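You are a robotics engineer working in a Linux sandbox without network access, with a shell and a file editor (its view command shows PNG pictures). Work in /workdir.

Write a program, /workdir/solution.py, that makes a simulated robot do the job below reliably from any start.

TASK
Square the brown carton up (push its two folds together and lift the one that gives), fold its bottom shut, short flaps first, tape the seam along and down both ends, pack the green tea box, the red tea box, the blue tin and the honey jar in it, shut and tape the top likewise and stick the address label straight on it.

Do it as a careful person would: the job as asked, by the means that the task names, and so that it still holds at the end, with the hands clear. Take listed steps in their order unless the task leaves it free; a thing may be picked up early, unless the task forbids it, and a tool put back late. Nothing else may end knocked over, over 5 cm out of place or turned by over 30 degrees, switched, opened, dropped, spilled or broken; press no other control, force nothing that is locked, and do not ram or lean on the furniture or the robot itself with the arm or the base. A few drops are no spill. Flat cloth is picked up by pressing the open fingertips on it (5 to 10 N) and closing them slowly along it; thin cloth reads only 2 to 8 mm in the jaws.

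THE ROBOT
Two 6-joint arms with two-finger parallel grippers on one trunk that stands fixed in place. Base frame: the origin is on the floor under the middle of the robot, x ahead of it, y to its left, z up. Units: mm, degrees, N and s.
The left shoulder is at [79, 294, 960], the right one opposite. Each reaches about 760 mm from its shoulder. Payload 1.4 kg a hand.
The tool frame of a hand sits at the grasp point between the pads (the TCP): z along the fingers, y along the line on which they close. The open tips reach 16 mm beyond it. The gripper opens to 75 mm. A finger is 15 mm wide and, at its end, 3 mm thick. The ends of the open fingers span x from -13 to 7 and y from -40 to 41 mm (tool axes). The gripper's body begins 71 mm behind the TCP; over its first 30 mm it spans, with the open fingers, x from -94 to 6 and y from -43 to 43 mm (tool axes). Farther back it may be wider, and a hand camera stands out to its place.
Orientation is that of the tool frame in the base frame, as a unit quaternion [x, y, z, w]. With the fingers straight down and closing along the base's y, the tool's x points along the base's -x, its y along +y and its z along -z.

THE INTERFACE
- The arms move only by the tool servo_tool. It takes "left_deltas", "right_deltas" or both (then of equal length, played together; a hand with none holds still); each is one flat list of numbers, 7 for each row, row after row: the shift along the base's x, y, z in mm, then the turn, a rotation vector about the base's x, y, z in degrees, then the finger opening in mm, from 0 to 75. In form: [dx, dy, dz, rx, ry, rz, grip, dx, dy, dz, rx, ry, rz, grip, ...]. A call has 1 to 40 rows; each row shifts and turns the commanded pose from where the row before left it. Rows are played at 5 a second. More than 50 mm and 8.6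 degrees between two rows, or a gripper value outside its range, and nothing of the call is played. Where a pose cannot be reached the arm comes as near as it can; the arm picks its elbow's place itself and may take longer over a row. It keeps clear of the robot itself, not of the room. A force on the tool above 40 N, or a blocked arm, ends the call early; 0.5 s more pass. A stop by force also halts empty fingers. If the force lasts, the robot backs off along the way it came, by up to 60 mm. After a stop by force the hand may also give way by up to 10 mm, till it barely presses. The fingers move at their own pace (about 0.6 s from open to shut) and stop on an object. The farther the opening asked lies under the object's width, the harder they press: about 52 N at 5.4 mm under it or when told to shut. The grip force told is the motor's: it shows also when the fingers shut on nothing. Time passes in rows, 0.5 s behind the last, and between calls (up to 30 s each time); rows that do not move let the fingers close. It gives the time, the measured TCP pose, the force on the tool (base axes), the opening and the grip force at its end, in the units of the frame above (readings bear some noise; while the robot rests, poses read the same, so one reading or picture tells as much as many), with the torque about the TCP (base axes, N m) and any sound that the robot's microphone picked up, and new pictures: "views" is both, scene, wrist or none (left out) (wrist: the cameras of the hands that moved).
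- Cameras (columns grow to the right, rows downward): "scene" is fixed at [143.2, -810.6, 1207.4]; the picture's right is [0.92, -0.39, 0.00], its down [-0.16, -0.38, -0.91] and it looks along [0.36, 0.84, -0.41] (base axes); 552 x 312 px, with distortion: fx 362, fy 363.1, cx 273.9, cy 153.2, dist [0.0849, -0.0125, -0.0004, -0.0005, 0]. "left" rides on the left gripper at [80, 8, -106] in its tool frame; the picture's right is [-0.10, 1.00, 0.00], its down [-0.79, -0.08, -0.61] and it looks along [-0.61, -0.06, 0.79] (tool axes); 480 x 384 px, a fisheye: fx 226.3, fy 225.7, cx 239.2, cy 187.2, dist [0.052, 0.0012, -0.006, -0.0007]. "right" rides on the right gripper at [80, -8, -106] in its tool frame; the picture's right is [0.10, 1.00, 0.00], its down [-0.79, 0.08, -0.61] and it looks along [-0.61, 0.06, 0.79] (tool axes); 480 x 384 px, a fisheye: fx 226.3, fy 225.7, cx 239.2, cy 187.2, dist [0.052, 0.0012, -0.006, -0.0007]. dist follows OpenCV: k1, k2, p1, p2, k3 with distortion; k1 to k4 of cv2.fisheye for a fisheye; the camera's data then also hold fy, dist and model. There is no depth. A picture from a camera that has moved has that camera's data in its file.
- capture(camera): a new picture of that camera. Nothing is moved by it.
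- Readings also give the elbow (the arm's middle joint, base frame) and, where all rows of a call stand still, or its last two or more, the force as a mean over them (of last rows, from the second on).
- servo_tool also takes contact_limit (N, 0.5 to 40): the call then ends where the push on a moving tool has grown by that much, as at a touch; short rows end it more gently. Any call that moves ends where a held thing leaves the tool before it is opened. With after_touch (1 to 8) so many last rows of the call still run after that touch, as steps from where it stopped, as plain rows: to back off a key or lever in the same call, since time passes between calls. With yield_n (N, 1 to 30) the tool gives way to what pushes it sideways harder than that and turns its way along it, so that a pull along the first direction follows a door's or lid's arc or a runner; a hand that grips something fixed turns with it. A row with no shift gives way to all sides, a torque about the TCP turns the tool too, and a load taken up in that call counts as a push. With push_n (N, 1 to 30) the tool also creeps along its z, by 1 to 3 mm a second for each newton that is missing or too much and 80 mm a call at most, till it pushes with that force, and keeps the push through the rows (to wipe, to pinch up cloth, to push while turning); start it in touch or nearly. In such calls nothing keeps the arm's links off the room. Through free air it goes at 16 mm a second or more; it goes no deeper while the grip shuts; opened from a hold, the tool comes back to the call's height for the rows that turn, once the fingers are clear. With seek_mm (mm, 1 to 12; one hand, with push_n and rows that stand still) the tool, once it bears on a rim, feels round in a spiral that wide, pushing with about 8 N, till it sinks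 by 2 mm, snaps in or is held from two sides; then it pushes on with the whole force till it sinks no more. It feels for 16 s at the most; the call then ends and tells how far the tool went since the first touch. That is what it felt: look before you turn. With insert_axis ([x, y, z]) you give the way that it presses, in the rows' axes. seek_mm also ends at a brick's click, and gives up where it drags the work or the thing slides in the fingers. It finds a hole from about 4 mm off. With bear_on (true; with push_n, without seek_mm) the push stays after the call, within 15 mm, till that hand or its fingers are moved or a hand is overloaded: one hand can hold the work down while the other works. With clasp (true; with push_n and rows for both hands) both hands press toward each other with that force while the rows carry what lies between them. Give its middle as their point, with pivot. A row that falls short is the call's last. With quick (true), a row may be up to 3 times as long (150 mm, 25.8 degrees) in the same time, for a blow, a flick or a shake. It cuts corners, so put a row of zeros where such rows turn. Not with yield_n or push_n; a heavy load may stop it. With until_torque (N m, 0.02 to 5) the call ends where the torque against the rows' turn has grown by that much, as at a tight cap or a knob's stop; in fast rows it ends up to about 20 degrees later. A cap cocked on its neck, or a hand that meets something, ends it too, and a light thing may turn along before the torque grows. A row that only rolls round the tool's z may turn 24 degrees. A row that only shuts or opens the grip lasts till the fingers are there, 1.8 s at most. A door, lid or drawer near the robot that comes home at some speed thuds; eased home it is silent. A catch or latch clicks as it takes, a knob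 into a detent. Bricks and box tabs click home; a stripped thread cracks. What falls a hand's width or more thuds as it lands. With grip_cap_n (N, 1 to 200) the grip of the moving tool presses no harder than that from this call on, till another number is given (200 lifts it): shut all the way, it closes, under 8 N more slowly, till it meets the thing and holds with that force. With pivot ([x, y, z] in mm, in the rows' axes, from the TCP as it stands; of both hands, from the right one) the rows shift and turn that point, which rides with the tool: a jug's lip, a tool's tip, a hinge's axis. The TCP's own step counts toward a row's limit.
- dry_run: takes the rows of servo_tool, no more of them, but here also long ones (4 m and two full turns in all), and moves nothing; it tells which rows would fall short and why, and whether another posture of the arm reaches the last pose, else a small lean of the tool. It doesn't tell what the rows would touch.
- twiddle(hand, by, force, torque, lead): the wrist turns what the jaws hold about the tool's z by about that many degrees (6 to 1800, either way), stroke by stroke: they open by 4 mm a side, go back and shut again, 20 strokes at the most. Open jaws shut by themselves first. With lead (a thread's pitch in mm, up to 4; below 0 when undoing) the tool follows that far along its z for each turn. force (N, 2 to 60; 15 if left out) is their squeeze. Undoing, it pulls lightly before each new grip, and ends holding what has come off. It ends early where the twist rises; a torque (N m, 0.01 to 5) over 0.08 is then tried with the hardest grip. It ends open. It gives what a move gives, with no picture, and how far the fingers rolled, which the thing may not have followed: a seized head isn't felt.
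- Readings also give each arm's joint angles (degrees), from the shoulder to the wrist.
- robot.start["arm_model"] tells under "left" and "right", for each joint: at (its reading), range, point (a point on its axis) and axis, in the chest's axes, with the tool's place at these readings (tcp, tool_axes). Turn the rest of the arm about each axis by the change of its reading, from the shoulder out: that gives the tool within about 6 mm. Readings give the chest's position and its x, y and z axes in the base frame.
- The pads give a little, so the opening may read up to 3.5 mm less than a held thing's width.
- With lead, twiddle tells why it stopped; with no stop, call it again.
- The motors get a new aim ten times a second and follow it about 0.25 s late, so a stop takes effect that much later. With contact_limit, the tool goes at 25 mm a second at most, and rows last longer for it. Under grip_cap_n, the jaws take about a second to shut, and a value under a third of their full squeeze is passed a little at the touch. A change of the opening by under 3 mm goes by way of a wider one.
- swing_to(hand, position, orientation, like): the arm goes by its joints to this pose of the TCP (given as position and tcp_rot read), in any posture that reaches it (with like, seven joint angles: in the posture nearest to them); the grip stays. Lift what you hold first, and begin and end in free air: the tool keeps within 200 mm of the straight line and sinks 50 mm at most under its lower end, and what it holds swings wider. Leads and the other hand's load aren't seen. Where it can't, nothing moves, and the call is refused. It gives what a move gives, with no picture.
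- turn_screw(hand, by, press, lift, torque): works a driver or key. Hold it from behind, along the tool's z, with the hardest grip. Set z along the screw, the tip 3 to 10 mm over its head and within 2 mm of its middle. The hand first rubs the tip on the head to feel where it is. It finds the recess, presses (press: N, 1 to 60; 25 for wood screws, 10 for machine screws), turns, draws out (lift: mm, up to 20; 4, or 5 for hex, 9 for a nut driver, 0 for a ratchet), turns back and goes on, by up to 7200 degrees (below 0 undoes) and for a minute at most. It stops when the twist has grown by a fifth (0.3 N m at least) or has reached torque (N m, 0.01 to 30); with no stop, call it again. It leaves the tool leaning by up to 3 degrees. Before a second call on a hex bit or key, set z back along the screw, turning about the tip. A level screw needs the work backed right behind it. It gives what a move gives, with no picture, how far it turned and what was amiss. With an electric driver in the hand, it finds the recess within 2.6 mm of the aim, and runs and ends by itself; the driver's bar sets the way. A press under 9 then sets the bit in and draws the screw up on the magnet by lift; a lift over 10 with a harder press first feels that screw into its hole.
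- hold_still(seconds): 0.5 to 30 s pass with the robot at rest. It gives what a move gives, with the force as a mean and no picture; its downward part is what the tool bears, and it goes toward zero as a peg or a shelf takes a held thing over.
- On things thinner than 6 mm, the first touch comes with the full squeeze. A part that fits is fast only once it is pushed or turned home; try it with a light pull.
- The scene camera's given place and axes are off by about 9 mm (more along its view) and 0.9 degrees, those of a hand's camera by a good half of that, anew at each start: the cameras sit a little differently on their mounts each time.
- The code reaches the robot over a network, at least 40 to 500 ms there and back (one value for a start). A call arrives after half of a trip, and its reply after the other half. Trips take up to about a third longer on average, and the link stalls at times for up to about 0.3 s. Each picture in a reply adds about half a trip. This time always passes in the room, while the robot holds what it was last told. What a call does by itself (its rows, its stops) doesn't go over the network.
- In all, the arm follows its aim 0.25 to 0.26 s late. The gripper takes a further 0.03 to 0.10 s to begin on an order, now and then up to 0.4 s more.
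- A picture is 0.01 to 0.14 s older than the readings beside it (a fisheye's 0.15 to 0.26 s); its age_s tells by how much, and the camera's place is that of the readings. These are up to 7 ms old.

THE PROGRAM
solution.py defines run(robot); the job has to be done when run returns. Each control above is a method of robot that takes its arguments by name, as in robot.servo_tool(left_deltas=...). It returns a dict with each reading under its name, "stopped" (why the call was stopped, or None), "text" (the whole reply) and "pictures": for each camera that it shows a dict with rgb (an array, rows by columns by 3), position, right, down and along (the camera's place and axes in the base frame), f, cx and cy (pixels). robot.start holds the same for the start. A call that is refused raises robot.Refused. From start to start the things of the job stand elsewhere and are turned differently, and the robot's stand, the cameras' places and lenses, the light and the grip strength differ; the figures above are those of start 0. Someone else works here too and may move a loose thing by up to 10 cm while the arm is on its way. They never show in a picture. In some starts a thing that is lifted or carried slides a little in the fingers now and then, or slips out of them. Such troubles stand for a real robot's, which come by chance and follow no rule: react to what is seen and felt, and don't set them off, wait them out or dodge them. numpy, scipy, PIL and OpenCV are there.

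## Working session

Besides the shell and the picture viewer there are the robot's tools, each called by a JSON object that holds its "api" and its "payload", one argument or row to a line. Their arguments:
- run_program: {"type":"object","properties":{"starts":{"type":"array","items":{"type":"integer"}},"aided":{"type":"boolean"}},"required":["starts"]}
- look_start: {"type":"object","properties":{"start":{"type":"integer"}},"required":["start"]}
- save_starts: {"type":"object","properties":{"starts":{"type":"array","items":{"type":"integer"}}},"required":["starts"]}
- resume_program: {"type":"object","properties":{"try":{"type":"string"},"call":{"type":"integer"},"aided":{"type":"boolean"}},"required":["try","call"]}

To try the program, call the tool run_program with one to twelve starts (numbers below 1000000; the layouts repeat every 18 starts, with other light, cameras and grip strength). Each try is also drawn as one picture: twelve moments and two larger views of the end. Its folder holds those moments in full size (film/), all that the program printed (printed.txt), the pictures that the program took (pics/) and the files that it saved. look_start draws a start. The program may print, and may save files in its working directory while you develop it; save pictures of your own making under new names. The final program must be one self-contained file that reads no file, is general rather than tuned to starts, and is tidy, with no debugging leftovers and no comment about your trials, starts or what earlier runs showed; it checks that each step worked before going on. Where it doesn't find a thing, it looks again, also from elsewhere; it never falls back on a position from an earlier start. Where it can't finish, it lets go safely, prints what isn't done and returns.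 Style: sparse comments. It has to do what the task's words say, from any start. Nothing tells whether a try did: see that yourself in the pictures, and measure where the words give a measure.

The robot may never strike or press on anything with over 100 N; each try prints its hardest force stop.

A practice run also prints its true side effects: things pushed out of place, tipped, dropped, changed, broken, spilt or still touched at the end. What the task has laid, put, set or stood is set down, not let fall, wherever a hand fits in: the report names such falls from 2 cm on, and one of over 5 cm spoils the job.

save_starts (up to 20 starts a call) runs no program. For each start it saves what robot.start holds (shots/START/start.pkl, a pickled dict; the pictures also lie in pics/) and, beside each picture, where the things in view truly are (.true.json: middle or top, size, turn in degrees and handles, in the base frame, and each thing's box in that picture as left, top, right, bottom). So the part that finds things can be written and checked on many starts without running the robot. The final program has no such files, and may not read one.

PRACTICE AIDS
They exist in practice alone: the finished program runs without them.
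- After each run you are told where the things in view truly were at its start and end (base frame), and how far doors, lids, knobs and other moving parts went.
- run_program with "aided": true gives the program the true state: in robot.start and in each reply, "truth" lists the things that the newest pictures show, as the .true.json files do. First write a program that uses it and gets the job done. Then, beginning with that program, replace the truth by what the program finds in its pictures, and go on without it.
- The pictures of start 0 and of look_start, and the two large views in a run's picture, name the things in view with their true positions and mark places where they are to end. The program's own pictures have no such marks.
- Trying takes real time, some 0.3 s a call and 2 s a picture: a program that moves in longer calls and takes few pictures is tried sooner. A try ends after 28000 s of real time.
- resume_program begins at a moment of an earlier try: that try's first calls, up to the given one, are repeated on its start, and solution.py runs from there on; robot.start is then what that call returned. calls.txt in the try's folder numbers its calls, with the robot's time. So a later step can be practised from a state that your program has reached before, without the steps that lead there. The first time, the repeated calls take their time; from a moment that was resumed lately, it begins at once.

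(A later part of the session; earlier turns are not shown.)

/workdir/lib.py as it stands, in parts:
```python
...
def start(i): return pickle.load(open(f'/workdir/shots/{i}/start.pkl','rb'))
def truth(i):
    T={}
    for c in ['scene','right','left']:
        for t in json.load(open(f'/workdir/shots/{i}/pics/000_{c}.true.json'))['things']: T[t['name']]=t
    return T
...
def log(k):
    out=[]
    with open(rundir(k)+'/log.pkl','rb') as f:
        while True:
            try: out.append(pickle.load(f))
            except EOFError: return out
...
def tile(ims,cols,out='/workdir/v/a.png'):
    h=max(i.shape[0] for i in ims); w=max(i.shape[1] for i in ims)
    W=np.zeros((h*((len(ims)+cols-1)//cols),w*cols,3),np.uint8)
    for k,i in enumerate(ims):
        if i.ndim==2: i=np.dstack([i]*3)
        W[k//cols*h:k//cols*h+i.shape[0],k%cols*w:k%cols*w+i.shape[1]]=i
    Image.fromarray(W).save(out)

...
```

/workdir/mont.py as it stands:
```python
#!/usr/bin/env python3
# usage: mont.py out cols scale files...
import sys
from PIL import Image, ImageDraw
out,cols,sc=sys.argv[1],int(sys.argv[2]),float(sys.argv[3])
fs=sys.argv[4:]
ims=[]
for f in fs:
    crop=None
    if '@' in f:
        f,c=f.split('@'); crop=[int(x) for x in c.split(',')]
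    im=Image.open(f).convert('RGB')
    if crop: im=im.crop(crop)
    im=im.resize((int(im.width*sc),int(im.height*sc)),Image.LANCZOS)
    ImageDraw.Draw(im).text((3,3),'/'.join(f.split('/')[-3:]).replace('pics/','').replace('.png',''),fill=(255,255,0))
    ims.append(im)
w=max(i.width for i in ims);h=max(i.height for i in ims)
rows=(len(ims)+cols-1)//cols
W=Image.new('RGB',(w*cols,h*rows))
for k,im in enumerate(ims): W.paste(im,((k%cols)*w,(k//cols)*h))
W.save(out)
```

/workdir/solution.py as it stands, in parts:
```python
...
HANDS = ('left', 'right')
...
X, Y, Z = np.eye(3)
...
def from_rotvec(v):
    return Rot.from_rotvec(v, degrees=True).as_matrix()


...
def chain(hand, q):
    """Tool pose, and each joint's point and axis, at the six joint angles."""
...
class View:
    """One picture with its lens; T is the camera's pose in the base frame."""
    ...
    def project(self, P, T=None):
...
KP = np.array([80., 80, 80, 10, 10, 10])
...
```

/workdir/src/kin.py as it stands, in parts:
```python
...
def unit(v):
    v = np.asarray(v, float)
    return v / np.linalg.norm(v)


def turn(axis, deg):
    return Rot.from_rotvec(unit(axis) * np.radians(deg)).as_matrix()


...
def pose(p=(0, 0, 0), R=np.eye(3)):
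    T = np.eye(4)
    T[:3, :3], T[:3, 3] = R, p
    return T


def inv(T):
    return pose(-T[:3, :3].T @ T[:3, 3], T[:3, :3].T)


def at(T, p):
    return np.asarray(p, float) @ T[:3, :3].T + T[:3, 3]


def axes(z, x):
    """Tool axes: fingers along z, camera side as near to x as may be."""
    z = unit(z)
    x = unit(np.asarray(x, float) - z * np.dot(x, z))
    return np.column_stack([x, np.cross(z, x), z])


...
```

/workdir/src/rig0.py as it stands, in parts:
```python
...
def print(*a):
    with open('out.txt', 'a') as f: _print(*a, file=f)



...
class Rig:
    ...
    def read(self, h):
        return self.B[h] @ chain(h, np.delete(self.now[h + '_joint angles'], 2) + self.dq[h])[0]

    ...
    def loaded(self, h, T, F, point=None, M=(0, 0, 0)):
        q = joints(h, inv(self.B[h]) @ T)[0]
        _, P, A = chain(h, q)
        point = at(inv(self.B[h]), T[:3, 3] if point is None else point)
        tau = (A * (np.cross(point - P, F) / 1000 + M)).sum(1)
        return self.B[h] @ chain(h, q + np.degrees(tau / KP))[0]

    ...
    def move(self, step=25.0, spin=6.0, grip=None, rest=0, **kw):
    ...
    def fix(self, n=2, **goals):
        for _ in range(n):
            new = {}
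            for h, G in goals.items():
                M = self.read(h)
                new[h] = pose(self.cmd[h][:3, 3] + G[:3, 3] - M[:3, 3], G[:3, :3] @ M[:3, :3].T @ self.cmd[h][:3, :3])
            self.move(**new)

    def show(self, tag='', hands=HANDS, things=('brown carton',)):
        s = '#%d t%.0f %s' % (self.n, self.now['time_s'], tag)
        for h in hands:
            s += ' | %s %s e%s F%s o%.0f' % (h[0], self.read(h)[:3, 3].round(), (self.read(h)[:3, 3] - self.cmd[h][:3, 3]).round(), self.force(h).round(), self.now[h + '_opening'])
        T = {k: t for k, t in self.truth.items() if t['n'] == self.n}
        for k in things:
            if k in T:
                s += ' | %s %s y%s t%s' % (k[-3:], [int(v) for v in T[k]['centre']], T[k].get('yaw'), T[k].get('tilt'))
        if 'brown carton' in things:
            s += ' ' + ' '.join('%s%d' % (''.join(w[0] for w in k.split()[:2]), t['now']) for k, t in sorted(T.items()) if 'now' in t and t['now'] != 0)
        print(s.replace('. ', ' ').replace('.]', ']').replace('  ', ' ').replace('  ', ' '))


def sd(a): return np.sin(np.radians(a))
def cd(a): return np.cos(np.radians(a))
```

{"api": "run_program", "payload": {
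  "starts": [10],
  "aided": true
}}

```text
start 10: the program ran to its end; ended at 51 s after 18 calls; force stops 1, the hardest at 40 N; side effects: parcel right is still touched; parcel back is still touched; parcel left is still touched; picture: runs/008_start10/film.png
truly, at the start (base frame, mm): brown carton middle [362.0, -166.0, 742.0], turned -84.0 degrees; green tea box middle [391.0, 185.0, 760.0], turned -161.0 degrees; brown carton inside top [318.0, -170.0, 818.0], turned -84.0 degrees; red tea box middle [238.0, 136.0, 760.0], turned 26.0 degrees; blue tin middle [400.0, 80.0, 760.0], turned 10.0 degrees; honey jar middle [506.0, 158.0, 760.0], turned -4.0 degrees; address label middle [484.0, 60.0, 815.0], turned -90.0 degrees; brown carton left bottom flap middle [274.0, -140.0, 748.0], turned to 0.0 degrees (shut 90.0, open 0.0); brown carton left wall middle [359.0, -131.0, 748.0], turned to 2.0 degrees (shut 90.0, open 0.0); brown carton front bottom flap middle [274.0, -175.0, 742.0], turned to 0.0 degrees (shut 90.0, open 0.0); label feeder middle [510.0, 60.0, 777.0], turned -90.0 degrees; brown carton left top flap middle [443.0, -122.0, 748.0], turned to 0.0 degrees (shut 90.0, open 0.0); brown carton front top flap middle [451.0, -156.0, 742.0], turned to 0.0 degrees (shut 90.0, open 0.0); brown carton back bottom flap middle [290.0, -324.0, 751.0], turned to 0.0 degrees (shut 90.0, open 0.0); brown carton back wall middle [378.0, -315.0, 751.0], turned to 178.0 degrees (shut 90.0, open 0.0); brown carton right bottom flap middle [298.0, -359.0, 744.0], turned to -0.0 degrees (shut 90.0, open 0.0)
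truly, at the end (base frame, mm): brown carton middle [372.0, -164.0, 771.0], turned -95.0 degrees; green tea box middle [391.0, 185.0, 760.0], turned -161.0 degrees; brown carton inside top [329.0, -140.0, 845.0], turned -95.0 degrees; red tea box middle [238.0, 136.0, 760.0], turned 26.0 degrees; blue tin middle [400.0, 80.0, 760.0], turned 10.0 degrees; honey jar middle [506.0, 158.0, 760.0], turned -4.0 degrees; address label middle [484.0, 60.0, 815.0], turned -90.0 degrees; brown carton right wall middle [358.0, -341.0, 824.0], turned to 2.4 degrees (shut 90.0, open 0.0); brown carton back wall middle [361.0, -305.0, 821.0], turned to 177.6 degrees (shut 90.0, open 0.0); brown carton right bottom flap middle [273.0, -334.0, 824.0], turned to -0.0 degrees (shut 90.0, open 0.0); brown carton left wall middle [375.0, -129.0, 768.0], turned to 2.4 degrees (shut 90.0, open 0.0); brown carton back bottom flap middle [272.0, -298.0, 821.0], turned to 0.0 degrees (shut 90.0, open 0.0); brown carton right top flap middle [443.0, -348.0, 823.0], turned to -0.0 degrees (shut 90.0, open 0.0); brown carton left bottom flap middle [290.0, -122.0, 768.0], turned to 0.0 degrees (shut 90.0, open 0.0); brown carton back top flap middle [450.0, -312.0, 821.0], turned to 0.0 degrees (shut 90.0, open 0.0); brown carton left top flap middle [460.0, -135.0, 769.0], turned to -0.7 degrees (shut 90.0, open 0.0)
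truly, parts that move: brown carton left bottom flap turns from 90 (shut) to 0 (open) degrees: 0 at the start, 0 to 0 on the way, 0 at the end; brown carton left wall turns from 90 (shut) to 0 (open) degrees: 2 at the start, 2 to 2.4 on the way, 2.4 at the end; brown carton front bottom flap turns from 90 (shut) to 0 (open) degrees: 0 at the start, 0 to 0 on the way, 0 at the end; brown carton left top flap turns from 90 (shut) to 0 (open) degrees: 0 at the start, -0.7 to 0 on the way, -0.7 at the end; brown carton front top flap turns from 90 (shut) to 0 (open) degrees: 0 at the start, 0 to 0 on the way, 0 at the end; brown carton back bottom flap turns from 90 (shut) to 0 (open) degrees: 0 at the start, 0 to 0 on the way, 0 at the end; brown carton back wall turns from 90 (shut) to 0 (open) degrees: 178 at the start, 177.6 to 178 on the way, 177.6 at the end; brown carton right bottom flap turns from 90 (shut) to 0 (open) degrees: -0 at the start, -0 to -0 on the way, -0 at the end
```

```bash
cd /workdir; ./last; ls $(ls -d runs/* | tail -1)/pics/*.png | tail -3 | xargs ./mont.py v/a.png 3 1
```

```text
runs/008_start10 03:35:12
#2 t6 | l [349 -45 754] e[ 3 -1 3] F[-2 3 2] o0 | r [ 381 -420 776] e[-2 -3 3] F[ 0 -2 3] o75 | ton [362, -166, 742] y-84.0 t0 bw178 lw2 rw2
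#3 t8 (3, 2) | l [349 -57 755] e[-4 13 -3] F[-1 4 0] o0 | r [ 381 -401 777] e[ 7 -17 -2] F[ 3 -6 -1] o75 | ton [363, -167, 742] y-84.0 t0 bw178 lw2 rw2
#4 t9 (6, 2) | l [350 -57 755] e[ -8 30 -12] F[-6 10 2] o0 | r [ 381 -400 777] e[ 13 -31 -7] F[ 2 -7 2] o75 | ton [363, -167, 742] y-84.0 t0 bw178 lw2 rw2
#5 t10 (6, 2) | l [349 -57 755] e[ -9 30 -12] F[-3 7 0] o0 | r [ 378 -398 790] e[ 10 -28 -13] F[ 0 -6 -0] o75 | ton [362, -167, 746] y-84.0 t2 bw178 lw2 rw2
#6 t11 (8, 2) | l [350 -58 754] e[-12 41 -18] F[-2 8 3] o0 | r [ 378 -394 793] e[ 13 -33 -14] F[ 2 -9 -2] o75 | ton [362, -168, 749] y-84.0 t4 bw178 lw2 rw2
#7 t12 (10, 2) | l [351 -65 757] e[-13 45 -23] F[-2 8 -2] o0 | r [ 375 -379 800] e[ 14 -28 -12] F[ 2 -9 -1] o75 | ton [363, -174, 758] y-85.0 t8 bw178 lw2 rw2
#8 t13 (12, 2) | l [358 -78 760] e[ -9 44 -27] F[ 4 2 -3] o0 | r [ 366 -368 807] e[ 9 -25 -10] F[-0 -6 1] o75 | ton [365, -186, 767] y-87.0 t11 bw178 lw2 rw2
#9 t14 (14, 2) | l [359 -75 758] e[-11 58 -37] F[-5 14 -2] o0 | r [ 360 -364 809] e[ 7 -30 -12] F[-2 -5 2] o75 | ton [365, -184, 766] y-88.0 t12 bw178 lw2 rw2
#10 t16 (16, 2) | l [358 -75 758] e[-13 69 -45] F[-0 11 -5] o0 | r [ 358 -361 812] e[ 7 -35 -15] F[-4 -8 3] o75 | ton [363, -183, 766] y-88.0 t12 bw178 lw2 rw2
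   #11 ['stops so far: 1', 'stopped in row 2 (left hand): the arm was blocked (hand on something outside); the commanded pose is now the measured one']
#11 t17 (18, 2) | l [358 -70 754] e[0 0 0] F[ 1 -0 -1] o0 | r [ 357 -365 811] e[0 0 0] F[-2 -1 1] o75 | ton [363, -182, 765] y-88.0 t12 bw178 lw2 rw2
   #12 ['stops so far: 1']
#12 t21 (20, 2) | l [361 -73 757] e[-14 92 -64] F[-4 20 -1] o0 | r [ 354 -354 818] e[ 9 -44 -19] F[ 0 -16 4] o75 | ton [363, -178, 766] y-89.0 t13 bw177 lw2 rw2
   #13 ['stops so far: 2', 'stopped in row 2 (left hand): the arm was blocked (hand on something outside); the commanded pose is now the measured one']
#13 t23 (22, 2) | l [361 -66 754] e[0 0 0] F[0 3 2] o0 | r [ 351 -360 815] e[0 0 0] F[ 0 -1 0] o75 | ton [364, -177, 765] y-90.0 t12 bw177 lw2 rw2
   #14 ['stops so far: 3', 'stopped in row 19 (left hand): the arm was blocked (hand on something outside); the commanded pose is now the measured one']
#14 t28 (24, 2) | l [363 -63 755] e[0 0 0] F[0 2 3] o0 | r [ 346 -355 820] e[0 0 0] F[-0 -1 -0] o75 | ton [364, -173, 766] y-91.0 t13 bw177 lw2 rw2
   #15 ['stops so far: 4', 'stopped in row 21 (left hand): the arm was blocked (hand on something outside); the commanded pose is now the measured one']
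#15 t33 (26, 2) | l [361 -59 754] e[0 0 0] F[-0 1 2] o0 | r [ 342 -350 825] e[0 0 0] F[ 0 -1 -1] o75 | ton [362, -170, 767] y-92.0 t14 bw177 lw2 rw2
   #16 ['stops so far: 5', 'stopped in row 23 (left hand): the arm was blocked (hand on something outside); the commanded pose is now the measured one']
#16 t39 (28, 2) | l [363 -56 755] e[0 0 0] F[-0 2 2] o0 | r [ 341 -345 830] e[0 0 0] F[ 2 -1 -0] o75 | ton [364, -167, 768] y-93.0 t14 bw177 lw2 rw2
   #17 ['stops so far: 6', 'stopped in row 25 (left hand): the arm was blocked (hand on something outside); the commanded pose is now the measured one']
#17 t45 (30, 2) | l [360 -52 755] e[0 0 0] F[-1 1 3] o0 | r [ 345 -341 835] e[0 0 0] F[ 1 -1 -1] o75 | ton [366, -166, 769] y-93.0 t15 bw177 lt0 lw2 rw2
   #18 ['stops so far: 7, the hardest at 40 N', 'stopped in row 26 (left hand): the force on the tool passed its limit at 40 N (the readings are from after the stop); the commanded pose is now the me']
#18 t51 (30, 2) | l [360 -46 755] e[0 0 0] F[-2 2 1] o0 | r [ 344 -340 840] e[0 0 0] F[ 0 -0 1] o75 | ton [372, -166, 771] y-94.0 t15 bw177 lt0 lw2 rw2
```

View /workdir/v/a.png

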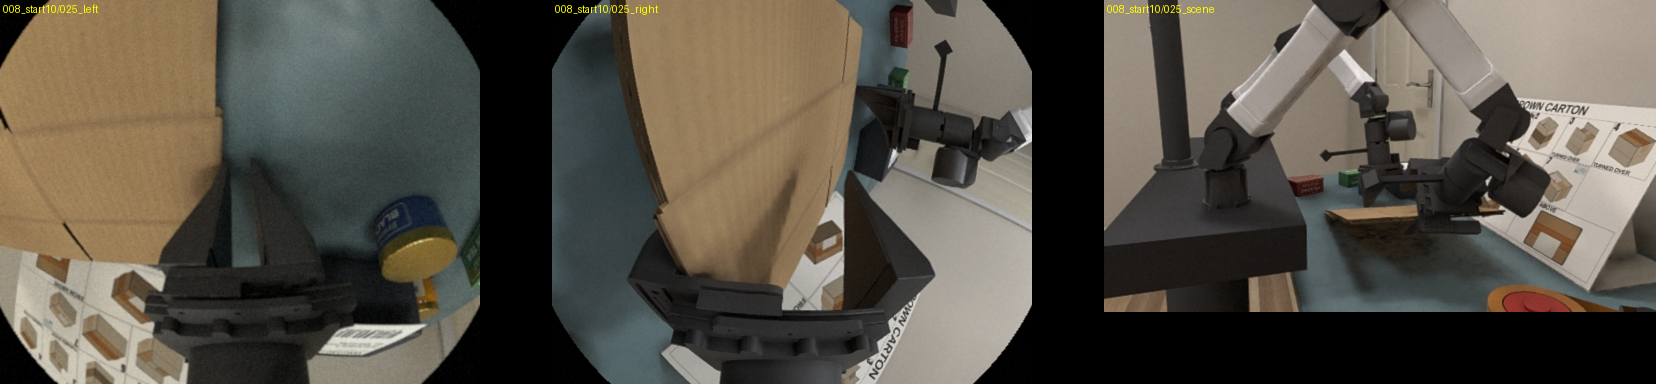

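```bash
cd /workdir; python3 -c "
from lib import *
print([ (e['n'],t['now']) for e in log(8) for t in e['truth'] if t['name'].endswith('left wall')])"
sed -i "s/'%s%d' % (''.join/'%s%g' % (''.join/; s/if 'now' in t and t\['now'\] != 0/if 'now' in t and abs(t['now']) > 0.9 and k not in ('back wall', 'right wall' if 'left wall' in T else '')/" src/rig0.py
cat > exp/e1.py <<'EOF'

def run(robot):
    g = Rig(robot, 10)
    def frame():
        c = g.truth['brown carton']
        return pose([c['centre'][0], c['centre'][1], 740], turn(Z, c['yaw']))   # x = u (right), y = v (away)
    C = frame()
    u, v = C[:3, 0], C[:3, 1]
    def L(pu, pw, tilt, out=0): return pose(at(C, [pu, 0, pw]), turn(v, -tilt) @ turn(u, out) @ axes(-Z, -v))
    tip = pose([3, 0, -16])
    g.move(left=L(-125, 60, 35)@tip, right=L(285, 60, -35, 10)@tip, grip={'left': 0, 'right': 0}, views='scene')
    for z in (2, 4, 6, 8):
        C = frame()
        g.move(left=L(-120, -3, 35)@tip, right=L(272, z, -35, 10)@tip, step=15); g.show()
        g.fix(right=L(270, z, -35, 10)@tip); g.show()
        def both(F, a=2, lift=0, views='none', rest=0):
            A, B = L(-109, -3, 35), L(262, z+lift, -35, 10)
            d = unit(B[:3,3]-A[:3,3])
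            g.move(left=g.loaded('left', A@tip, u*F*0.8, A[:3,3]), right=g.loaded('right', B@tip, -d*F, B[:3,3]), step=8, views=views, rest=rest); g.show((z,F,lift))
            print('      tip', at(inv(C), at(g.read('right'), [-3,0,16])), at(inv(C), at(g.read('left'), [-3,0,16])))
        both(3); both(14); both(14, lift=15, rest=5)
        if g.truth['left wall']['now'] > 8: break
        both(3)
    g.move(left=g.cmd['left'], right=g.cmd['right'], views='both'); g.show()
EOF
./mk exp/e1.py
```

```text
[(0, 2.0), (1, 2.0), (2, 2.0), (3, 2.0), (4, 2.0), (5, 2.0), (6, 2.0), (7, 2.0), (8, 2.0), (9, 2.0), (10, 2.0), (11, 2.0), (12, 2.1), (13, 2.1), (14, 2.2), (15, 2.2), (16, 2.3), (17, 2.3), (18, 2.4)]
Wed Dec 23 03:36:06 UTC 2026
```

{"api": "run_program", "payload": {
  "starts": [10],
  "aided": true
}}

```text
start 10: the program ran to its end; ended at 50 s after 30 calls; force stops 0; side effects: parcel label is still touched; picture: runs/009_start10/film.png
truly, at the start (base frame, mm): brown carton middle [362.0, -166.0, 742.0], turned -84.0 degrees; green tea box middle [391.0, 185.0, 760.0], turned -161.0 degrees; brown carton inside top [318.0, -170.0, 818.0], turned -84.0 degrees; red tea box middle [238.0, 136.0, 760.0], turned 26.0 degrees; blue tin middle [400.0, 80.0, 760.0], turned 10.0 degrees; honey jar middle [506.0, 158.0, 760.0], turned -4.0 degrees; address label middle [484.0, 60.0, 815.0], turned -90.0 degrees; brown carton left bottom flap middle [274.0, -140.0, 748.0], turned to 0.0 degrees (shut 90.0, open 0.0); brown carton left wall middle [359.0, -131.0, 748.0], turned to 2.0 degrees (shut 90.0, open 0.0); brown carton front bottom flap middle [274.0, -175.0, 742.0], turned to 0.0 degrees (shut 90.0, open 0.0); label feeder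 middle [510.0, 60.0, 777.0], turned -90.0 degrees; brown carton left top flap middle [443.0, -122.0, 748.0], turned to 0.0 degrees (shut 90.0, open 0.0); brown carton front top flap middle [451.0, -156.0, 742.0], turned to 0.0 degrees (shut 90.0, open 0.0); brown carton back bottom flap middle [290.0, -324.0, 751.0], turned to 0.0 degrees (shut 90.0, open 0.0); brown carton back wall middle [378.0, -315.0, 751.0], turned to 178.0 degrees (shut 90.0, open 0.0); brown carton right bottom flap middle [298.0, -359.0, 744.0], turned to -0.0 degrees (shut 90.0, open 0.0)
truly, at the end (base frame, mm): brown carton middle [356.0, -91.0, 742.0], turned -100.0 degrees; green tea box middle [391.0, 185.0, 760.0], turned -161.0 degrees; brown carton inside top [312.0, -84.0, 818.0], turned -100.0 degrees; red tea box middle [238.0, 136.0, 760.0], turned 26.0 degrees; blue tin middle [400.0, 80.0, 760.0], turned 10.0 degrees; honey jar middle [506.0, 158.0, 760.0], turned -4.0 degrees; address label middle [489.0, 86.0, 821.0], turned -120.0 degrees; brown carton left wall middle [362.0, -56.0, 748.0], turned to 2.0 degrees (shut 90.0, open 0.0); brown carton right wall middle [325.0, -274.0, 744.0], turned to 2.0 degrees (shut 90.0, open 0.0); brown carton left bottom flap middle [278.0, -42.0, 748.0], turned to 0.0 degrees (shut 90.0, open 0.0); brown carton left top flap middle [445.0, -70.0, 748.0], turned to 0.3 degrees (shut 90.0, open 0.0); brown carton right top flap middle [409.0, -288.0, 744.0], turned to -0.0 degrees (shut 90.0, open 0.0); brown carton back wall middle [331.0, -239.0, 751.0], turned to 178.0 degrees (shut 90.0, open 0.0); brown carton front bottom flap middle [268.0, -76.0, 742.0], turned to 0.1 degrees (shut 90.0, open 0.0); brown carton right bottom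 flap middle [241.0, -259.0, 744.0], turned to -0.0 degrees (shut 90.0, open 0.0); brown carton back top flap middle [418.0, -254.0, 751.0], turned to 0.0 degrees (shut 90.0, open 0.0)
truly, parts that move: brown carton left bottom flap turns from 90 (shut) to 0 (open) degrees: 0 at the start, 0 to 0 on the way, 0 at the end; brown carton left wall turns from 90 (shut) to 0 (open) degrees: 2 at the start, 2 to 2 on the way, 2 at the end; brown carton front bottom flap turns from 90 (shut) to 0 (open) degrees: 0 at the start, 0 to 0.1 on the way, 0.1 at the end; brown carton left top flap turns from 90 (shut) to 0 (open) degrees: 0 at the start, -0.1 to 0.3 on the way, 0.3 at the end; brown carton front top flap turns from 90 (shut) to 0 (open) degrees: 0 at the start, 0 to 0 on the way, 0 at the end; brown carton back bottom flap turns from 90 (shut) to 0 (open) degrees: 0 at the start, 0 to 0 on the way, 0 at the end; brown carton back wall turns from 90 (shut) to 0 (open) degrees: 178 at the start, 178 to 178 on the way, 178 at the end; brown carton right bottom flap turns from 90 (shut) to 0 (open) degrees: -0 at the start, -0 to -0 on the way, -0 at the end
```

```bash
cd /workdir; ./last; ls $(ls -d runs/* | tail -1)/pics/*.png | tail -3 | xargs ./mont.py v/a.png 3 1
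```

```text
runs/009_start10 03:38:18
#2 t6 | l [351 -38 781] e[ 5 -1 31] F[-11 11 20] o0 | r [ 384 -449 756] e[-2 -3 1] F[-0 -0 0] o0 | ton [362, -166, 742] y-84.0 t0 lw2
#4 t8 | l [351 -38 781] e[ 5 -1 31] F[-11 10 20] o0 | r [ 386 -443 754] e[-2 -2 1] F[-1 0 1] o0 | ton [362, -166, 742] y-84.0 t0 lw2
#5 t9 (2, 3, 0) | l [363 -59 779] e[12 1 20] F[-5 6 14] o0 | r [ 378 -425 755] e[-0 -5 -4] F[ 3 -4 -2] o0 | ton [362, -157, 742] y-85.0 t0 lw2
      tip [250.1  -5.5   2.5] [-96.8  15.6  26.4]
#6 t12 (2, 14, 0) | l [364 -98 796] e[1 0 2] F[-0 0 1] o0 | r [ 360 -374 781] e[ 2 -4 1] F[-0 0 0] o0 | ton [362, -133, 742] y-86.0 t0 lw2
      tip [194.9 -18.8  31. ] [-56.   12.3  45.3]
#7 t14 (2, 14, 15) | l [364 -97 795] e[1 1 2] F[-1 0 1] o0 | r [ 359 -371 790] e[-0 -0 -3] F[ 0 -0 -1] o0 | ton [362, -133, 742] y-86.0 t0 lw2
      tip [192.  -19.6  39.6] [-56.8  12.4  45. ]
#8 t16 (2, 3, 0) | l [351 -63 762] e[ 1 -3 3] F[ 1 -1 0] o0 | r [ 379 -419 761] e[-0 1 2] F[ 2 -2 -1] o0 | ton [362, -133, 742] y-86.0 t0 lw2
      tip [244.2  -4.5   8.7] [-93.5   3.4   9.5]
#9 t17 | l [348 -35 770] e[ -2 -31 19] F[-1 -9 3] o0 | r [ 376 -414 754] e[-0 -0 -2] F[ 1 -1 -0] o0 | ton [361, -129, 742] y-86.0 t0 lw2
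#11 t19 | l [348 -35 770] e[ -2 -30 20] F[-2 -8 3] o0 | r [ 375 -411 756] e[-1 0 -3] F[ 1 -0 0] o0 | ton [361, -129, 742] y-86.0 t0 lw2
#12 t20 (4, 3, 0) | l [349 -39 772] e[ -6 -13 14] F[-5 -1 2] o0 | r [ 370 -394 758] e[ 0 -5 -2] F[-1 -0 -1] o0 | ton [361, -124, 742] y-87.0 t0 lw2
      tip [251.4  -5.2   6.2] [-83.9  -3.7  19.7]
#13 t22 (4, 14, 0) | l [365 -60 789] e[-1 2 -1] F[-1 0 0] o0 | r [ 353 -344 781] e[ 3 -3 0] F[ 1 -0 -1] o0 | ton [362, -112, 742] y-88.0 t0 lw2
      tip [197.8 -18.9  30.9] [-61.3  12.1  37.9]
#14 t25 (4, 14, 15) | l [365 -60 789] e[-1 2 -1] F[-0 0 1] o0 | r [ 351 -343 792] e[-0 -1 -2] F[ 1 -1 -1] o0 | ton [362, -112, 742] y-88.0 t0 lw2
      tip [196.9 -21.5  41.9] [-61.3  12.1  37.9]
#15 t27 (4, 3, 0) | l [361 -42 773] e[ 7 -17 16] F[ 1 -3 -0] o0 | r [ 370 -387 762] e[0 2 1] F[ 3 -2 -2] o0 | ton [362, -112, 742] y-88.0 t0 lw2
      tip [244.5  -4.6  10. ] [-79.9   9.3  21.6]
#16 t28 | l [357 1 759] e[ 3 -16 9] F[ 1 -4 0] o0 | r [ 367 -391 756] e[ 0 2 -3] F[ 1 -1 -1] o0 | ton [358, -105, 742] y-91.0 t0 lw2
#18 t30 | l [357 2 758] e[ 4 -15 8] F[ 1 -4 1] o0 | r [ 367 -391 759] e[-1 1 -3] F[-2 -0 -0] o0 | ton [358, -105, 742] y-91.0 t0 lw2
#19 t31 (6, 3, 0) | l [358 -5 760] e[-1 -1 3] F[-1 1 0] o0 | r [ 361 -374 760] e[-0 -5 -3] F[-0 -1 1] o0 | ton [359, -105, 742] y-91.0 t0 lw2
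      tip [252.4  -5.3   7.7] [-97.5   3.1   7.3]
#20 t34 (6, 14, 0) | l [363 -32 779] e[-7 6 -8] F[-0 1 -1] o0 | r [ 344 -326 782] e[ 0 -3 -0] F[-0 0 -0] o0 | ton [351, -97, 742] y-95.0 t0 lw2
      tip [201.9 -21.8  32. ] [-68.4   7.2  27.8]
#21 t36 (6, 14, 15) | l [363 -32 779] e[-7 6 -8] F[-2 1 -1] o0 | r [ 343 -326 793] e[-1 -1 -3] F[ 0 -1 0] o0 | ton [351, -97, 742] y-95.0 t0 lw2
      tip [201.3 -22.5  42.4] [-68.4   7.2  27.8]
#22 t38 (6, 3, 0) | l [359 -6 760] e[ 1 -2 3] F[ 1 -0 2] o0 | r [ 360 -366 765] e[-1 3 3] F[-1 1 0] o0 | ton [351, -97, 742] y-95.0 t0 lw2
      tip [243.9  -5.7  13.5] [-96.    4.5   7.8]
#23 t39 | l [363 9 766] e[ 5 -23 16] F[ 3 -6 1] o0 | r [ 323 -376 760] e[ 0 2 -0] F[ 3 -2 -2] o0 | ton [354, -98, 742] y-99.0 t0 lw2
#25 t41 | l [363 9 766] e[ 5 -22 16] F[-1 -5 4] o0 | r [ 322 -376 760] e[-1 1 -2] F[ 1 -0 -1] o0 | ton [354, -98, 742] y-99.0 t0 lw2
#26 t42 (8, 3, 0) | l [360 2 764] e[-0 -8 7] F[ 0 -3 3] o0 | r [ 320 -359 764] e[-0 -4 -1] F[-2 2 2] o0 | ton [356, -93, 742] y-99.0 t0 lw2
      tip [253.5  -4.6  12.1] [-90.4   5.6  11.5]
#27 t44 (8, 14, 0) | l [362 -14 776] e[-9 8 -9] F[-4 3 1] o0 | r [ 308 -316 785] e[ 0 -3 0] F[-1 -1 -1] o0 | ton [356, -91, 742] y-100.0 t0 lw2
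      tip [209.5 -20.3  35.2] [-73.    9.2  24.7]
#28 t46 (8, 14, 15) | l [363 -14 777] e[-9 8 -8] F[-2 1 0] o0 | r [ 308 -314 796] e[-1 -0 -3] F[ 1 -1 -0] o0 | ton [356, -91, 742] y-100.0 t0 lw2
      tip [207.8 -21.1  45.3] [-72.8   9.5  25.4]
#29 t48 (8, 3, 0) | l [363 1 765] e[ 3 -10 8] F[-0 -2 0] o0 | r [ 320 -353 767] e[-0 1 2] F[-2 2 2] o0 | ton [356, -91, 742] y-100.0 t0 lw2
      tip [247.7  -5.1  15.2] [-88.9   9.   13.1]
#30 t49 | l [363 1 765] e[ 3 -10 8] F[ 1 -2 0] o0 | r [ 319 -354 767] e[-0 1 2] F[-1 0 1] o0 | ton [356, -91, 742] y-100.0 t0 lw2
```

View /workdir/v/a.png

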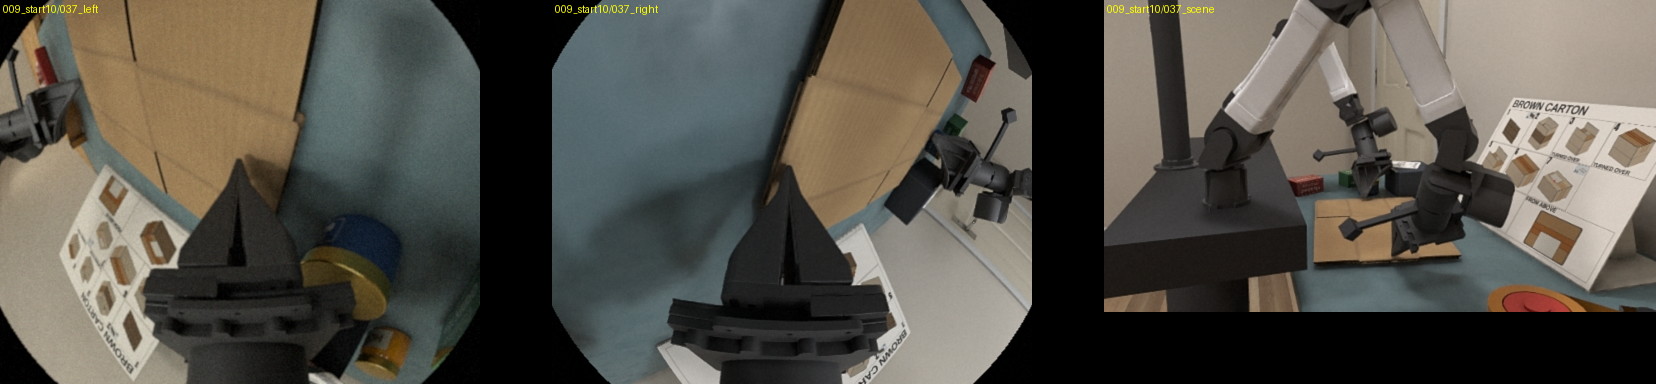

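```bash
cd /workdir
python3 -c "
from lib import *
ims=[]
for h in HANDS:
    A=np.array([start(i)['pictures'][h]['rgb'] for i in range(18)]).astype(float)
    print([ (start(i)['pictures'][h]['f'],start(i)['pictures'][h]['cx'],start(i)['pictures'][h]['cy']) for i in range(6)])
cal=pickle.load(open('cal.pkl','rb'))
for st,h,k in ((10,'right',20),(14,'left',3)):
    e=log((6,st))[k]; v=View(e['pictures'][h]); q=np.delete(e[h+'_joint angles'],2); m=cal[st,h]['mount']
    v.T=inv(chain(h,q)[0])@v.told@pose(m[:3],from_rotvec(m[3:]))
    im=cv2.resize((255*(v.rgb/255.)**.55).astype(np.uint8),None,fx=2.6,fy=2.6,interpolation=cv2.INTER_CUBIC)
    for s in (1,-1):
      for P in ([7,37.5*s,16],[-13,37.5*s,16],[6,37.5*s,0],[6,37.5*s,-20],[6,37.5*s,-40],[6,37.5*s,-71],[-94,37.5*s,-71]):
        cv2.circle(im,tuple(int(a) for a in (v.project(P)+.5)*2.6),2,(255,0,255),-1)
    ims.append(im[370:,180:1100])
tile(ims,2)
"
```

```text
[(226.3, 239.2, 187.2), (226.3, 239.2, 187.2), (226.3, 239.2, 187.2), (226.3, 239.2, 187.2), (226.3, 239.2, 187.2), (226.3, 239.2, 187.2)]
[(226.3, 239.2, 187.2), (226.3, 239.2, 187.2), (226.3, 239.2, 187.2), (226.3, 239.2, 187.2), (226.3, 239.2, 187.2), (226.3, 239.2, 187.2)]
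```

View /workdir/v/a.png

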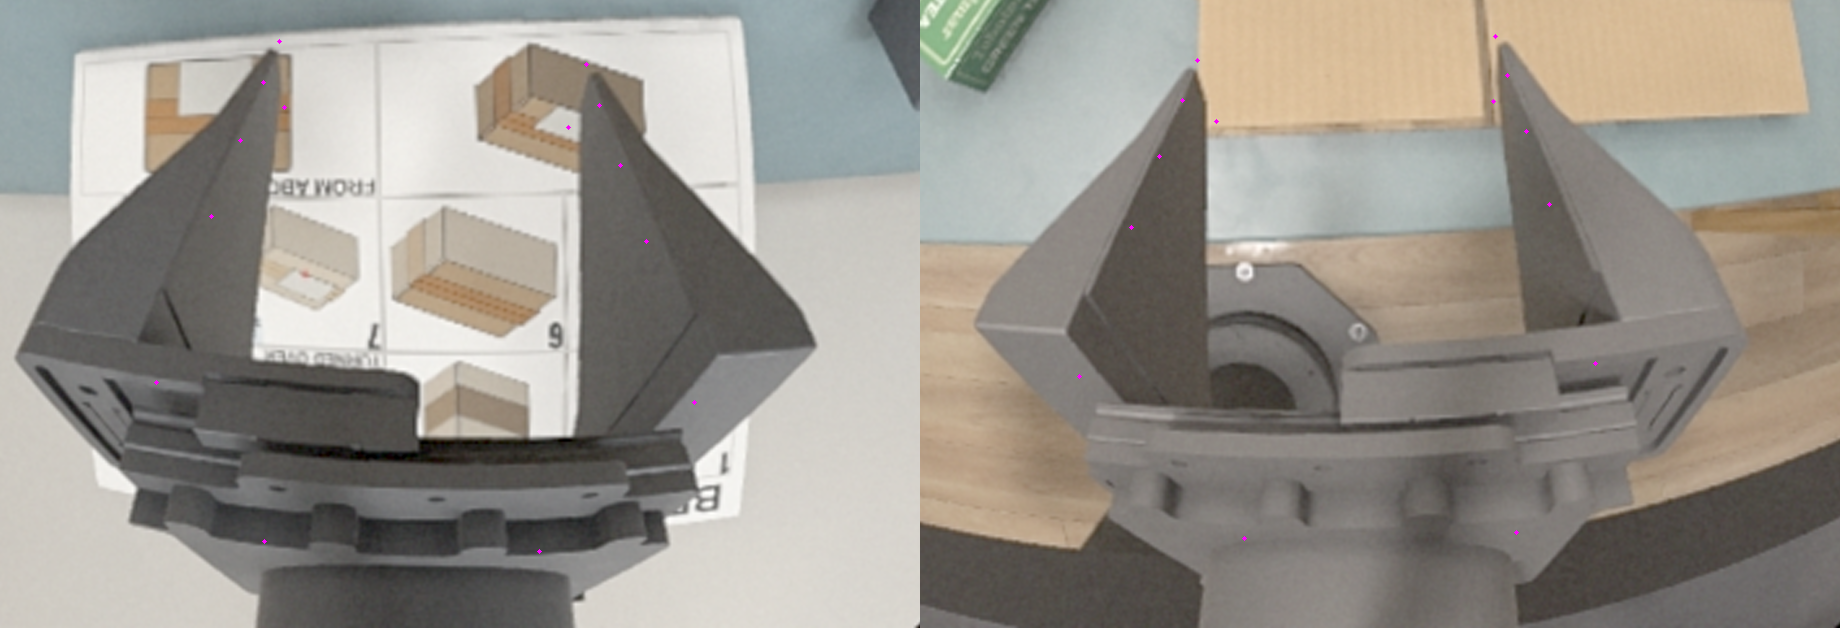

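```bash
cd /workdir; cat > exp/e1.py <<'EOF'

def run(robot):
    g = Rig(robot, 1)
    def frame():
        c = g.truth['brown carton']
        return pose([c['centre'][0], c['centre'][1], 740], turn(Z, c['yaw']))   # x = u (right), y = v (away)
    C = frame()
    u, v = C[:3, 0], C[:3, 1]
    def L(pu, pw, tilt, out=0, pv=0): return pose(at(C, [pu, pv, pw]), turn(v, -tilt) @ turn(u, out) @ axes(-Z, -v))
    tip = pose([3, 0, -16]); tipR = pose([3, 39, -16]); tipL = pose([3, -39, -16])
    g.move(left=L(-125, 60, 25)@tip, right=L(285, 50, -35, 20)@tip, grip={'left': 0, 'right': 0}, views='both')
    for z in (3, 5):
        C = frame()
        g.move(left=L(-120, -3, 25)@tip, right=L(272, z, -35, 20)@tip, step=15); g.show()
        g.fix(right=L(270, z, -35, 20)@tip); g.show()
        def both(F, a=2, lift=0, views='none', rest=0):
            A, B = L(-113, 0, 25), L(262, z+lift, -35, 20)
            d = unit(B[:3,3]-A[:3,3])
            g.move(left=g.loaded('left', A@tip, u*F*0.6-Z*12, A[:3,3]), right=g.loaded('right', B@tip, -d*F, B[:3,3]), step=8, views=views, rest=rest); g.show((z,F,lift))
            print('      tip', at(inv(C), at(g.read('right'), [-3,0,16])), at(inv(C), at(g.read('left'), [-3,0,16])))
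        both(3); both(12); both(20); both(20, lift=10, rest=15)
        if g.truth['left wall']['now'] > 8: return
        both(3)
    g.move(left=L(-125, 80, 25)@tip, right=L(285, 50, -35, 20)@tipR, grip=75, views='both'); g.show()
    C = frame()
    Rw = axes(v*sd(45) - Z*cd(45), u)
    W = lambda pv, pw: pose(at(C, [22, pv, pw]), Rw) @ pose([3, -39*np.sign(-Rw[2,1]), -16])
    g.move(left=W(-126, 40)); g.move(left=W(-126, 16)); g.fix(3, left=W(-126, 16)); g.show()
    g.move(left=pose([0,0,-18])@g.cmd['left'], step=5); g.show('down');  print(at(inv(C), at(g.read('left'), [-3,39*np.sign(-Rw[2,1]),16])))
    g.move(left=pose(v*40)@g.cmd['left'], step=5, views='both'); g.show('in'); print(at(inv(C), at(g.read('left'), [-3,39*np.sign(-Rw[2,1]),16])))
EOF
./mk exp/e1.py
```

```text
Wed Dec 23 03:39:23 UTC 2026
```

{"api": "run_program", "payload": {
  "starts": [1],
  "aided": true
}}

```text
start 1: the program ran to its end; ended at 50 s after 25 calls; force stops 0; side effects: none; picture: runs/010_start1/film.png
truly, at the start (base frame, mm): brown carton middle [440.0, -215.0, 742.0], turned -95.0 degrees; green tea box middle [342.0, 27.0, 760.0], turned -152.0 degrees; brown carton inside top [395.0, -211.0, 818.0], turned -95.0 degrees; red tea box middle [365.0, 185.0, 760.0], turned -87.0 degrees; blue tin middle [459.0, 51.0, 760.0], turned 12.0 degrees; honey jar middle [484.0, 183.0, 760.0], turned 153.0 degrees; address label middle [583.0, 72.0, 815.0], turned -76.0 degrees; brown carton left bottom flap middle [358.0, -173.0, 748.0], turned to 0.0 degrees (shut 90.0, open 0.0); brown carton front bottom flap middle [351.0, -208.0, 742.0], turned to 0.0 degrees (shut 90.0, open 0.0); brown carton left wall middle [443.0, -180.0, 748.0],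 turned to 2.0 degrees (shut 90.0, open 0.0); brown carton back bottom flap middle [339.0, -357.0, 751.0], turned to 0.0 degrees (shut 90.0, open 0.0); brown carton left top flap middle [527.0, -187.0, 748.0], turned to 0.0 degrees (shut 90.0, open 0.0); brown carton back wall middle [428.0, -364.0, 751.0], turned to 178.0 degrees (shut 90.0, open 0.0); brown carton right bottom flap middle [340.0, -393.0, 744.0], turned to -0.0 degrees (shut 90.0, open 0.0); brown carton right wall middle [425.0, -400.0, 744.0], turned to 2.0 degrees (shut 90.0, open 0.0); brown carton back top flap middle [516.0, -372.0, 751.0], turned to 0.0 degrees (shut 90.0, open 0.0)
truly, at the end (base frame, mm): brown carton middle [424.0, -178.0, 742.0], turned -89.0 degrees; green tea box middle [330.0, 35.0, 760.0], turned -154.0 degrees; brown carton inside top [379.0, -179.0, 819.0], turned -89.0 degrees; red tea box middle [365.0, 185.0, 760.0], turned -87.0 degrees; blue tin middle [459.0, 51.0, 760.0], turned 12.0 degrees; honey jar middle [484.0, 183.0, 760.0], turned 153.0 degrees; address label middle [583.0, 72.0, 815.0], turned -76.0 degrees; brown carton left wall middle [423.0, -143.0, 748.0], turned to 2.0 degrees (shut 90.0, open 0.0); brown carton front bottom flap middle [335.0, -180.0, 742.0], turned to 0.4 degrees (shut 90.0, open 0.0); brown carton left bottom flap middle [338.0, -145.0, 748.0], turned to -0.2 degrees (shut 90.0, open 0.0); brown carton right wall middle [428.0, -363.0, 744.0], turned to 2.0 degrees (shut 90.0, open 0.0); brown carton front top flap middle [513.0, -176.0, 742.0], turned to 0.2 degrees (shut 90.0, open 0.0); brown carton left top flap middle [508.0, -141.0, 748.0], turned to 0.2 degrees (shut 90.0, open 0.0); brown carton right bottom flap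 middle [343.0, -365.0, 744.0], turned to -0.1 degrees (shut 90.0, open 0.0); brown carton back wall middle [427.0, -328.0, 751.0], turned to 178.0 degrees (shut 90.0, open 0.0); brown carton right top flap middle [513.0, -361.0, 744.0], turned to 0.1 degrees (shut 90.0, open 0.0)
truly, parts that move: brown carton left bottom flap turns from 90 (shut) to 0 (open) degrees: 0 at the start, -0.2 to 0 on the way, -0.2 at the end; brown carton front bottom flap turns from 90 (shut) to 0 (open) degrees: 0 at the start, 0 to 0.4 on the way, 0.4 at the end; brown carton left wall turns from 90 (shut) to 0 (open) degrees: 2 at the start, 2 to 2 on the way, 2 at the end; brown carton back bottom flap turns from 90 (shut) to 0 (open) degrees: 0 at the start, 0 to 0.5 on the way, 0.5 at the end; brown carton left top flap turns from 90 (shut) to 0 (open) degrees: 0 at the start, 0 to 0.2 on the way, 0.2 at the end; brown carton back wall turns from 90 (shut) to 0 (open) degrees: 178 at the start, 178 to 178 on the way, 178 at the end; brown carton right bottom flap turns from 90 (shut) to 0 (open) degrees: -0 at the start, -0.1 to -0 on the way, -0.1 at the end; brown carton right wall turns from 90 (shut) to 0 (open) degrees: 2 at the start, 2 to 2 on the way, 2 at the end
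```

```bash
cd /workdir; ./last; ls $(ls -d runs/* | tail -1)/pics/*.png | tail -3 | xargs ./mont.py v/a.png 3 1
```

```text
runs/010_start1 03:40:48
   !! reach left 14 (array([35.1, 80.6, 14.9, 74.5, 68.3, 33.5]), np.float64(-5.151537125891741))
   !! reach left 0 (array([35.1, 82. , 14.9, 73.1, 68.3, 33.6]), np.float64(-5.098110080681801))
#2 t5 | l [445 -83 750] e[-3 5 -2] F[ 2 -1 -2] o0 | r [ 407 -497 757] e[-0 -3 3] F[0 0 1] o0 | ton [440, -215, 742] y-95.0 t0 lw2
#4 t7 | l [448 -86 754] e[0 3 2] F[ 3 -2 1] o0 | r [ 408 -491 755] e[ 0 -4 3] F[ 1 -1 1] o0 | ton [440, -215, 742] y-95.0 t0 lw2
   !! reach left 0 (array([35.6, 88.2, 14.9, 67.7, 69. , 33.9]), np.float64(-5.098110080681801))
#5 t9 (3, 3, 0) | l [445 -84 752] e[ 23 -15 54] F[ 2 3 12] o0 | r [ 404 -470 755] e[-1 -4 -2] F[-2 3 2] o0 | ton [442, -204, 742] y-96.0 t0 lw2
      tip [248.6  -5.8   3.9] [-124.8   -3.1   -3. ]
   !! reach left 6 (array([38.4, 91.3, 16.7, 64.2, 69. , 34.9]), np.float64(-3.3341419822956837))
#6 t12 (3, 12, 0) | l [444 -85 750] e[24 14 41] F[-0 8 13] o0 | r [ 403 -463 758] e[ 9 -44 -12] F[ 0 -10 -1] o0 | ton [442, -198, 742] y-96.0 t0 lw2
      tip [241.3  -7.    7. ] [-122.9   -4.7   -4.3]
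   !! reach left 5 (array([39.9, 90.9, 16.3, 60.9, 65.5, 35.8]), np.float64(-3.745515961534444))
#7 t13 (3, 20, 0) | l [444 -87 753] e[29 39 32] F[ 4 10 12] o0 | r [ 403 -461 758] e[ 17 -79 -28] F[ -2 -15 -0] o0 | ton [442, -198, 742] y-96.0 t0 lw2
      tip [238.9  -8.1   7. ] [-121.1   -4.6   -1.8]
   !! reach left 0 (array([39.9, 90.9, 16.3, 60.9, 65.5, 35.8]), np.float64(-3.745515961534444))
#8 t17 (3, 20, 10) | l [444 -87 753] e[29 39 32] F[ 4 11 12] o0 | r [ 402 -460 764] e[ 16 -77 -31] F[ -2 -17 -1] o0 | ton [442, -198, 744] y-96.0 t1 lw2
      tip [238.2  -8.5  12.9] [-121.    -4.3   -1.7]
   !! reach left 11 (array([36.7, 91.7, 17.1, 68. , 73.1, 34. ]), np.float64(-2.871346255654281))
#9 t20 (3, 3, 0) | l [447 -85 753] e[ 25 -16 55] F[ 2 1 12] o0 | r [ 404 -468 758] e[-1 -2 1] F[ 1 -1 0] o0 | ton [442, -199, 742] y-96.0 t0 lw2
      tip [246.8  -5.5   6.5] [-123.8   -0.9   -1.7]
#10 t22 | l [450 -79 754] e[-2 -6 2] F[ 3 -3 -1] o0 | r [ 405 -475 755] e[ 0 2 -2] F[ 1 -0 -0] o0 | ton [442, -199, 742] y-96.0 t0 lw2
#12 t24 | l [450 -79 753] e[-2 -6 1] F[ 0 -0 -0] o0 | r [ 404 -475 756] e[-1 1 -1] F[-0 -0 0] o0 | ton [442, -199, 742] y-96.0 t0 lw2
   !! reach left 7 (array([35.1, 91.6, 17.1, 68.1, 72.7, 32.2]), np.float64(-2.9349139136363434))
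#13 t26 (5, 3, 0) | l [448 -79 751] e[ 16 -21 52] F[ 1 -0 12] o0 | r [ 402 -460 757] e[ 0 -10 -3] F[ 1 -4 -1] o0 | ton [444, -194, 742] y-96.0 t0 lw2
      tip [255.3  -4.1   5.4] [-113.3   -4.    -4. ]
   !! reach left 6 (array([36.8, 91.2, 16.6, 64.5, 68.6, 33.3]), np.float64(-3.3765276555504435))
#14 t28 (5, 12, 0) | l [447 -82 761] e[18 7 51] F[-0 6 14] o0 | r [ 402 -457 758] e[ 11 -53 -14] F[ -0 -11 0] o0 | ton [444, -194, 742] y-96.0 t0 lw2
      tip [252.3  -4.7   6.3] [-110.5   -4.3    6.9]
   !! reach left 5 (array([38.3, 90.8, 16.2, 61.3, 65. , 34.3]), np.float64(-3.76907320392084))
#15 t30 (5, 20, 0) | l [439 -77 745] e[14 38 24] F[5 9 9] o0 | r [ 402 -455 757] e[ 19 -87 -31] F[ -3 -14 0] o0 | ton [444, -194, 742] y-96.0 t0 lw2
      tip [250.1  -5.6   5.8] [-114.   -13.7   -9.3]
   !! reach left 0 (array([38.3, 90.8, 16.2, 61.3, 65. , 34.3]), np.float64(-3.76907320392084))
#16 t34 (5, 20, 10) | l [443 -81 752] e[19 34 30] F[ 1 12 11] o0 | r [ 402 -455 764] e[ 19 -86 -32] F[ -1 -18 -1] o0 | ton [444, -194, 744] y-96.0 t1 lw2
      tip [249.9  -5.2  13. ] [-110.1   -8.5   -2.8]
   !! reach left 11 (array([35.1, 91.6, 17.1, 68.1, 72.7, 32.2]), np.float64(-2.9349139136356683))
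#17 t37 (5, 3, 0) | l [448 -79 750] e[ 16 -21 51] F[-1 2 11] o0 | r [ 403 -460 759] e[ 1 -10 -0] F[-0 -2 0] o0 | ton [444, -194, 743] y-96.0 t0 lw2
      tip [255.2  -3.4   7.8] [-113.3   -4.    -4.3]
   !! reach left 4 (array([33.7, 80.7, 14.9, 76.1, 68.8, 31.8]), np.float64(-5.098110080681801))
#18 t39 | l [452 -43 833] e[-0 25 -1] F[-1 5 2] o74 | r [ 409 -489 815] e[ 3 -31 -9] F[-2 -5 -1] o74 | ton [449, -191, 822] y-95.0 t2 lw2
   !! reach left 15 (array([ 68.5,  51.9,  79.2,  27.7, 128.6, 145.9]), np.float64(-27.913725620456177))
   #19 ['left hand out of reach, approached as far as the arm can: row 13 (row 13: joint 6 at its end (1 is at the shoulder); short by 5.0 mm and 3.0 degrees)']
   !! reach left 5 (array([ 68.5,  54.7,  79.9,  24.2, 128.6, 145.9]), np.float64(-27.940296454733982))
   #20 ['left hand out of reach, approached as far as the arm can: row 1 (row 1: joint 6 at its end (1 is at the shoulder); short by 20.0 mm and 4.0 degrees)']
   !! reach left 5 (array([ 68.5,  54.7,  79.9,  24.2, 128.6, 145.9]), np.float64(-27.940296454733982))
   #21 ['left hand out of reach, approached as far as the arm can: row 1 (row 1: joint 6 at its end (1 is at the shoulder); short by 18.0 mm and 4.0 degrees)']
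   !! reach left 3 (array([ 68.5,  54.7,  79.9,  24.2, 128.6, 145.9]), np.float64(-27.94029645473401))
   #22 ['left hand out of reach, approached as far as the arm can: row 1 (row 1: joint 6 at its end (1 is at the shoulder); short by 11.0 mm and 5.0 degrees)']
   !! reach left 3 (array([ 68.5,  54.7,  79.9,  24.2, 128.6, 145.9]), np.float64(-27.940296454733982))
   #23 ['left hand out of reach, approached as far as the arm can: row 1 (row 1: joint 6 at its end (1 is at the shoulder); short by 11.0 mm and 5.0 degrees)']
#23 t46 | l [ 364 -181 824] e[0 0 0] F[ 1 -0 1] o75 | r [ 408 -464 823] e[ 2 -6 -0] F[ 1 -0 0] o74 | ton [424, -178, 742] y-89.0 t0 lw2
#24 t48 down | l [ 366 -181 807] e[2 1 1] F[-3 3 1] o75 | r [ 408 -464 823] e[ 2 -6 -0] F[ 0 -1 1] o74 | ton [424, -178, 742] y-89.0 t0 lw2
[-13.  -98.9  29. ]
#25 t50 in | l [ 403 -186 807] e[-1 -1 1] F[-2 3 -0] o75 | r [ 408 -464 824] e[ 2 -6 -0] F[ 1 -1 -0] o74 | ton [424, -178, 742] y-89.0 t0 lw2
[-10.8 -61.1  28.8]
```

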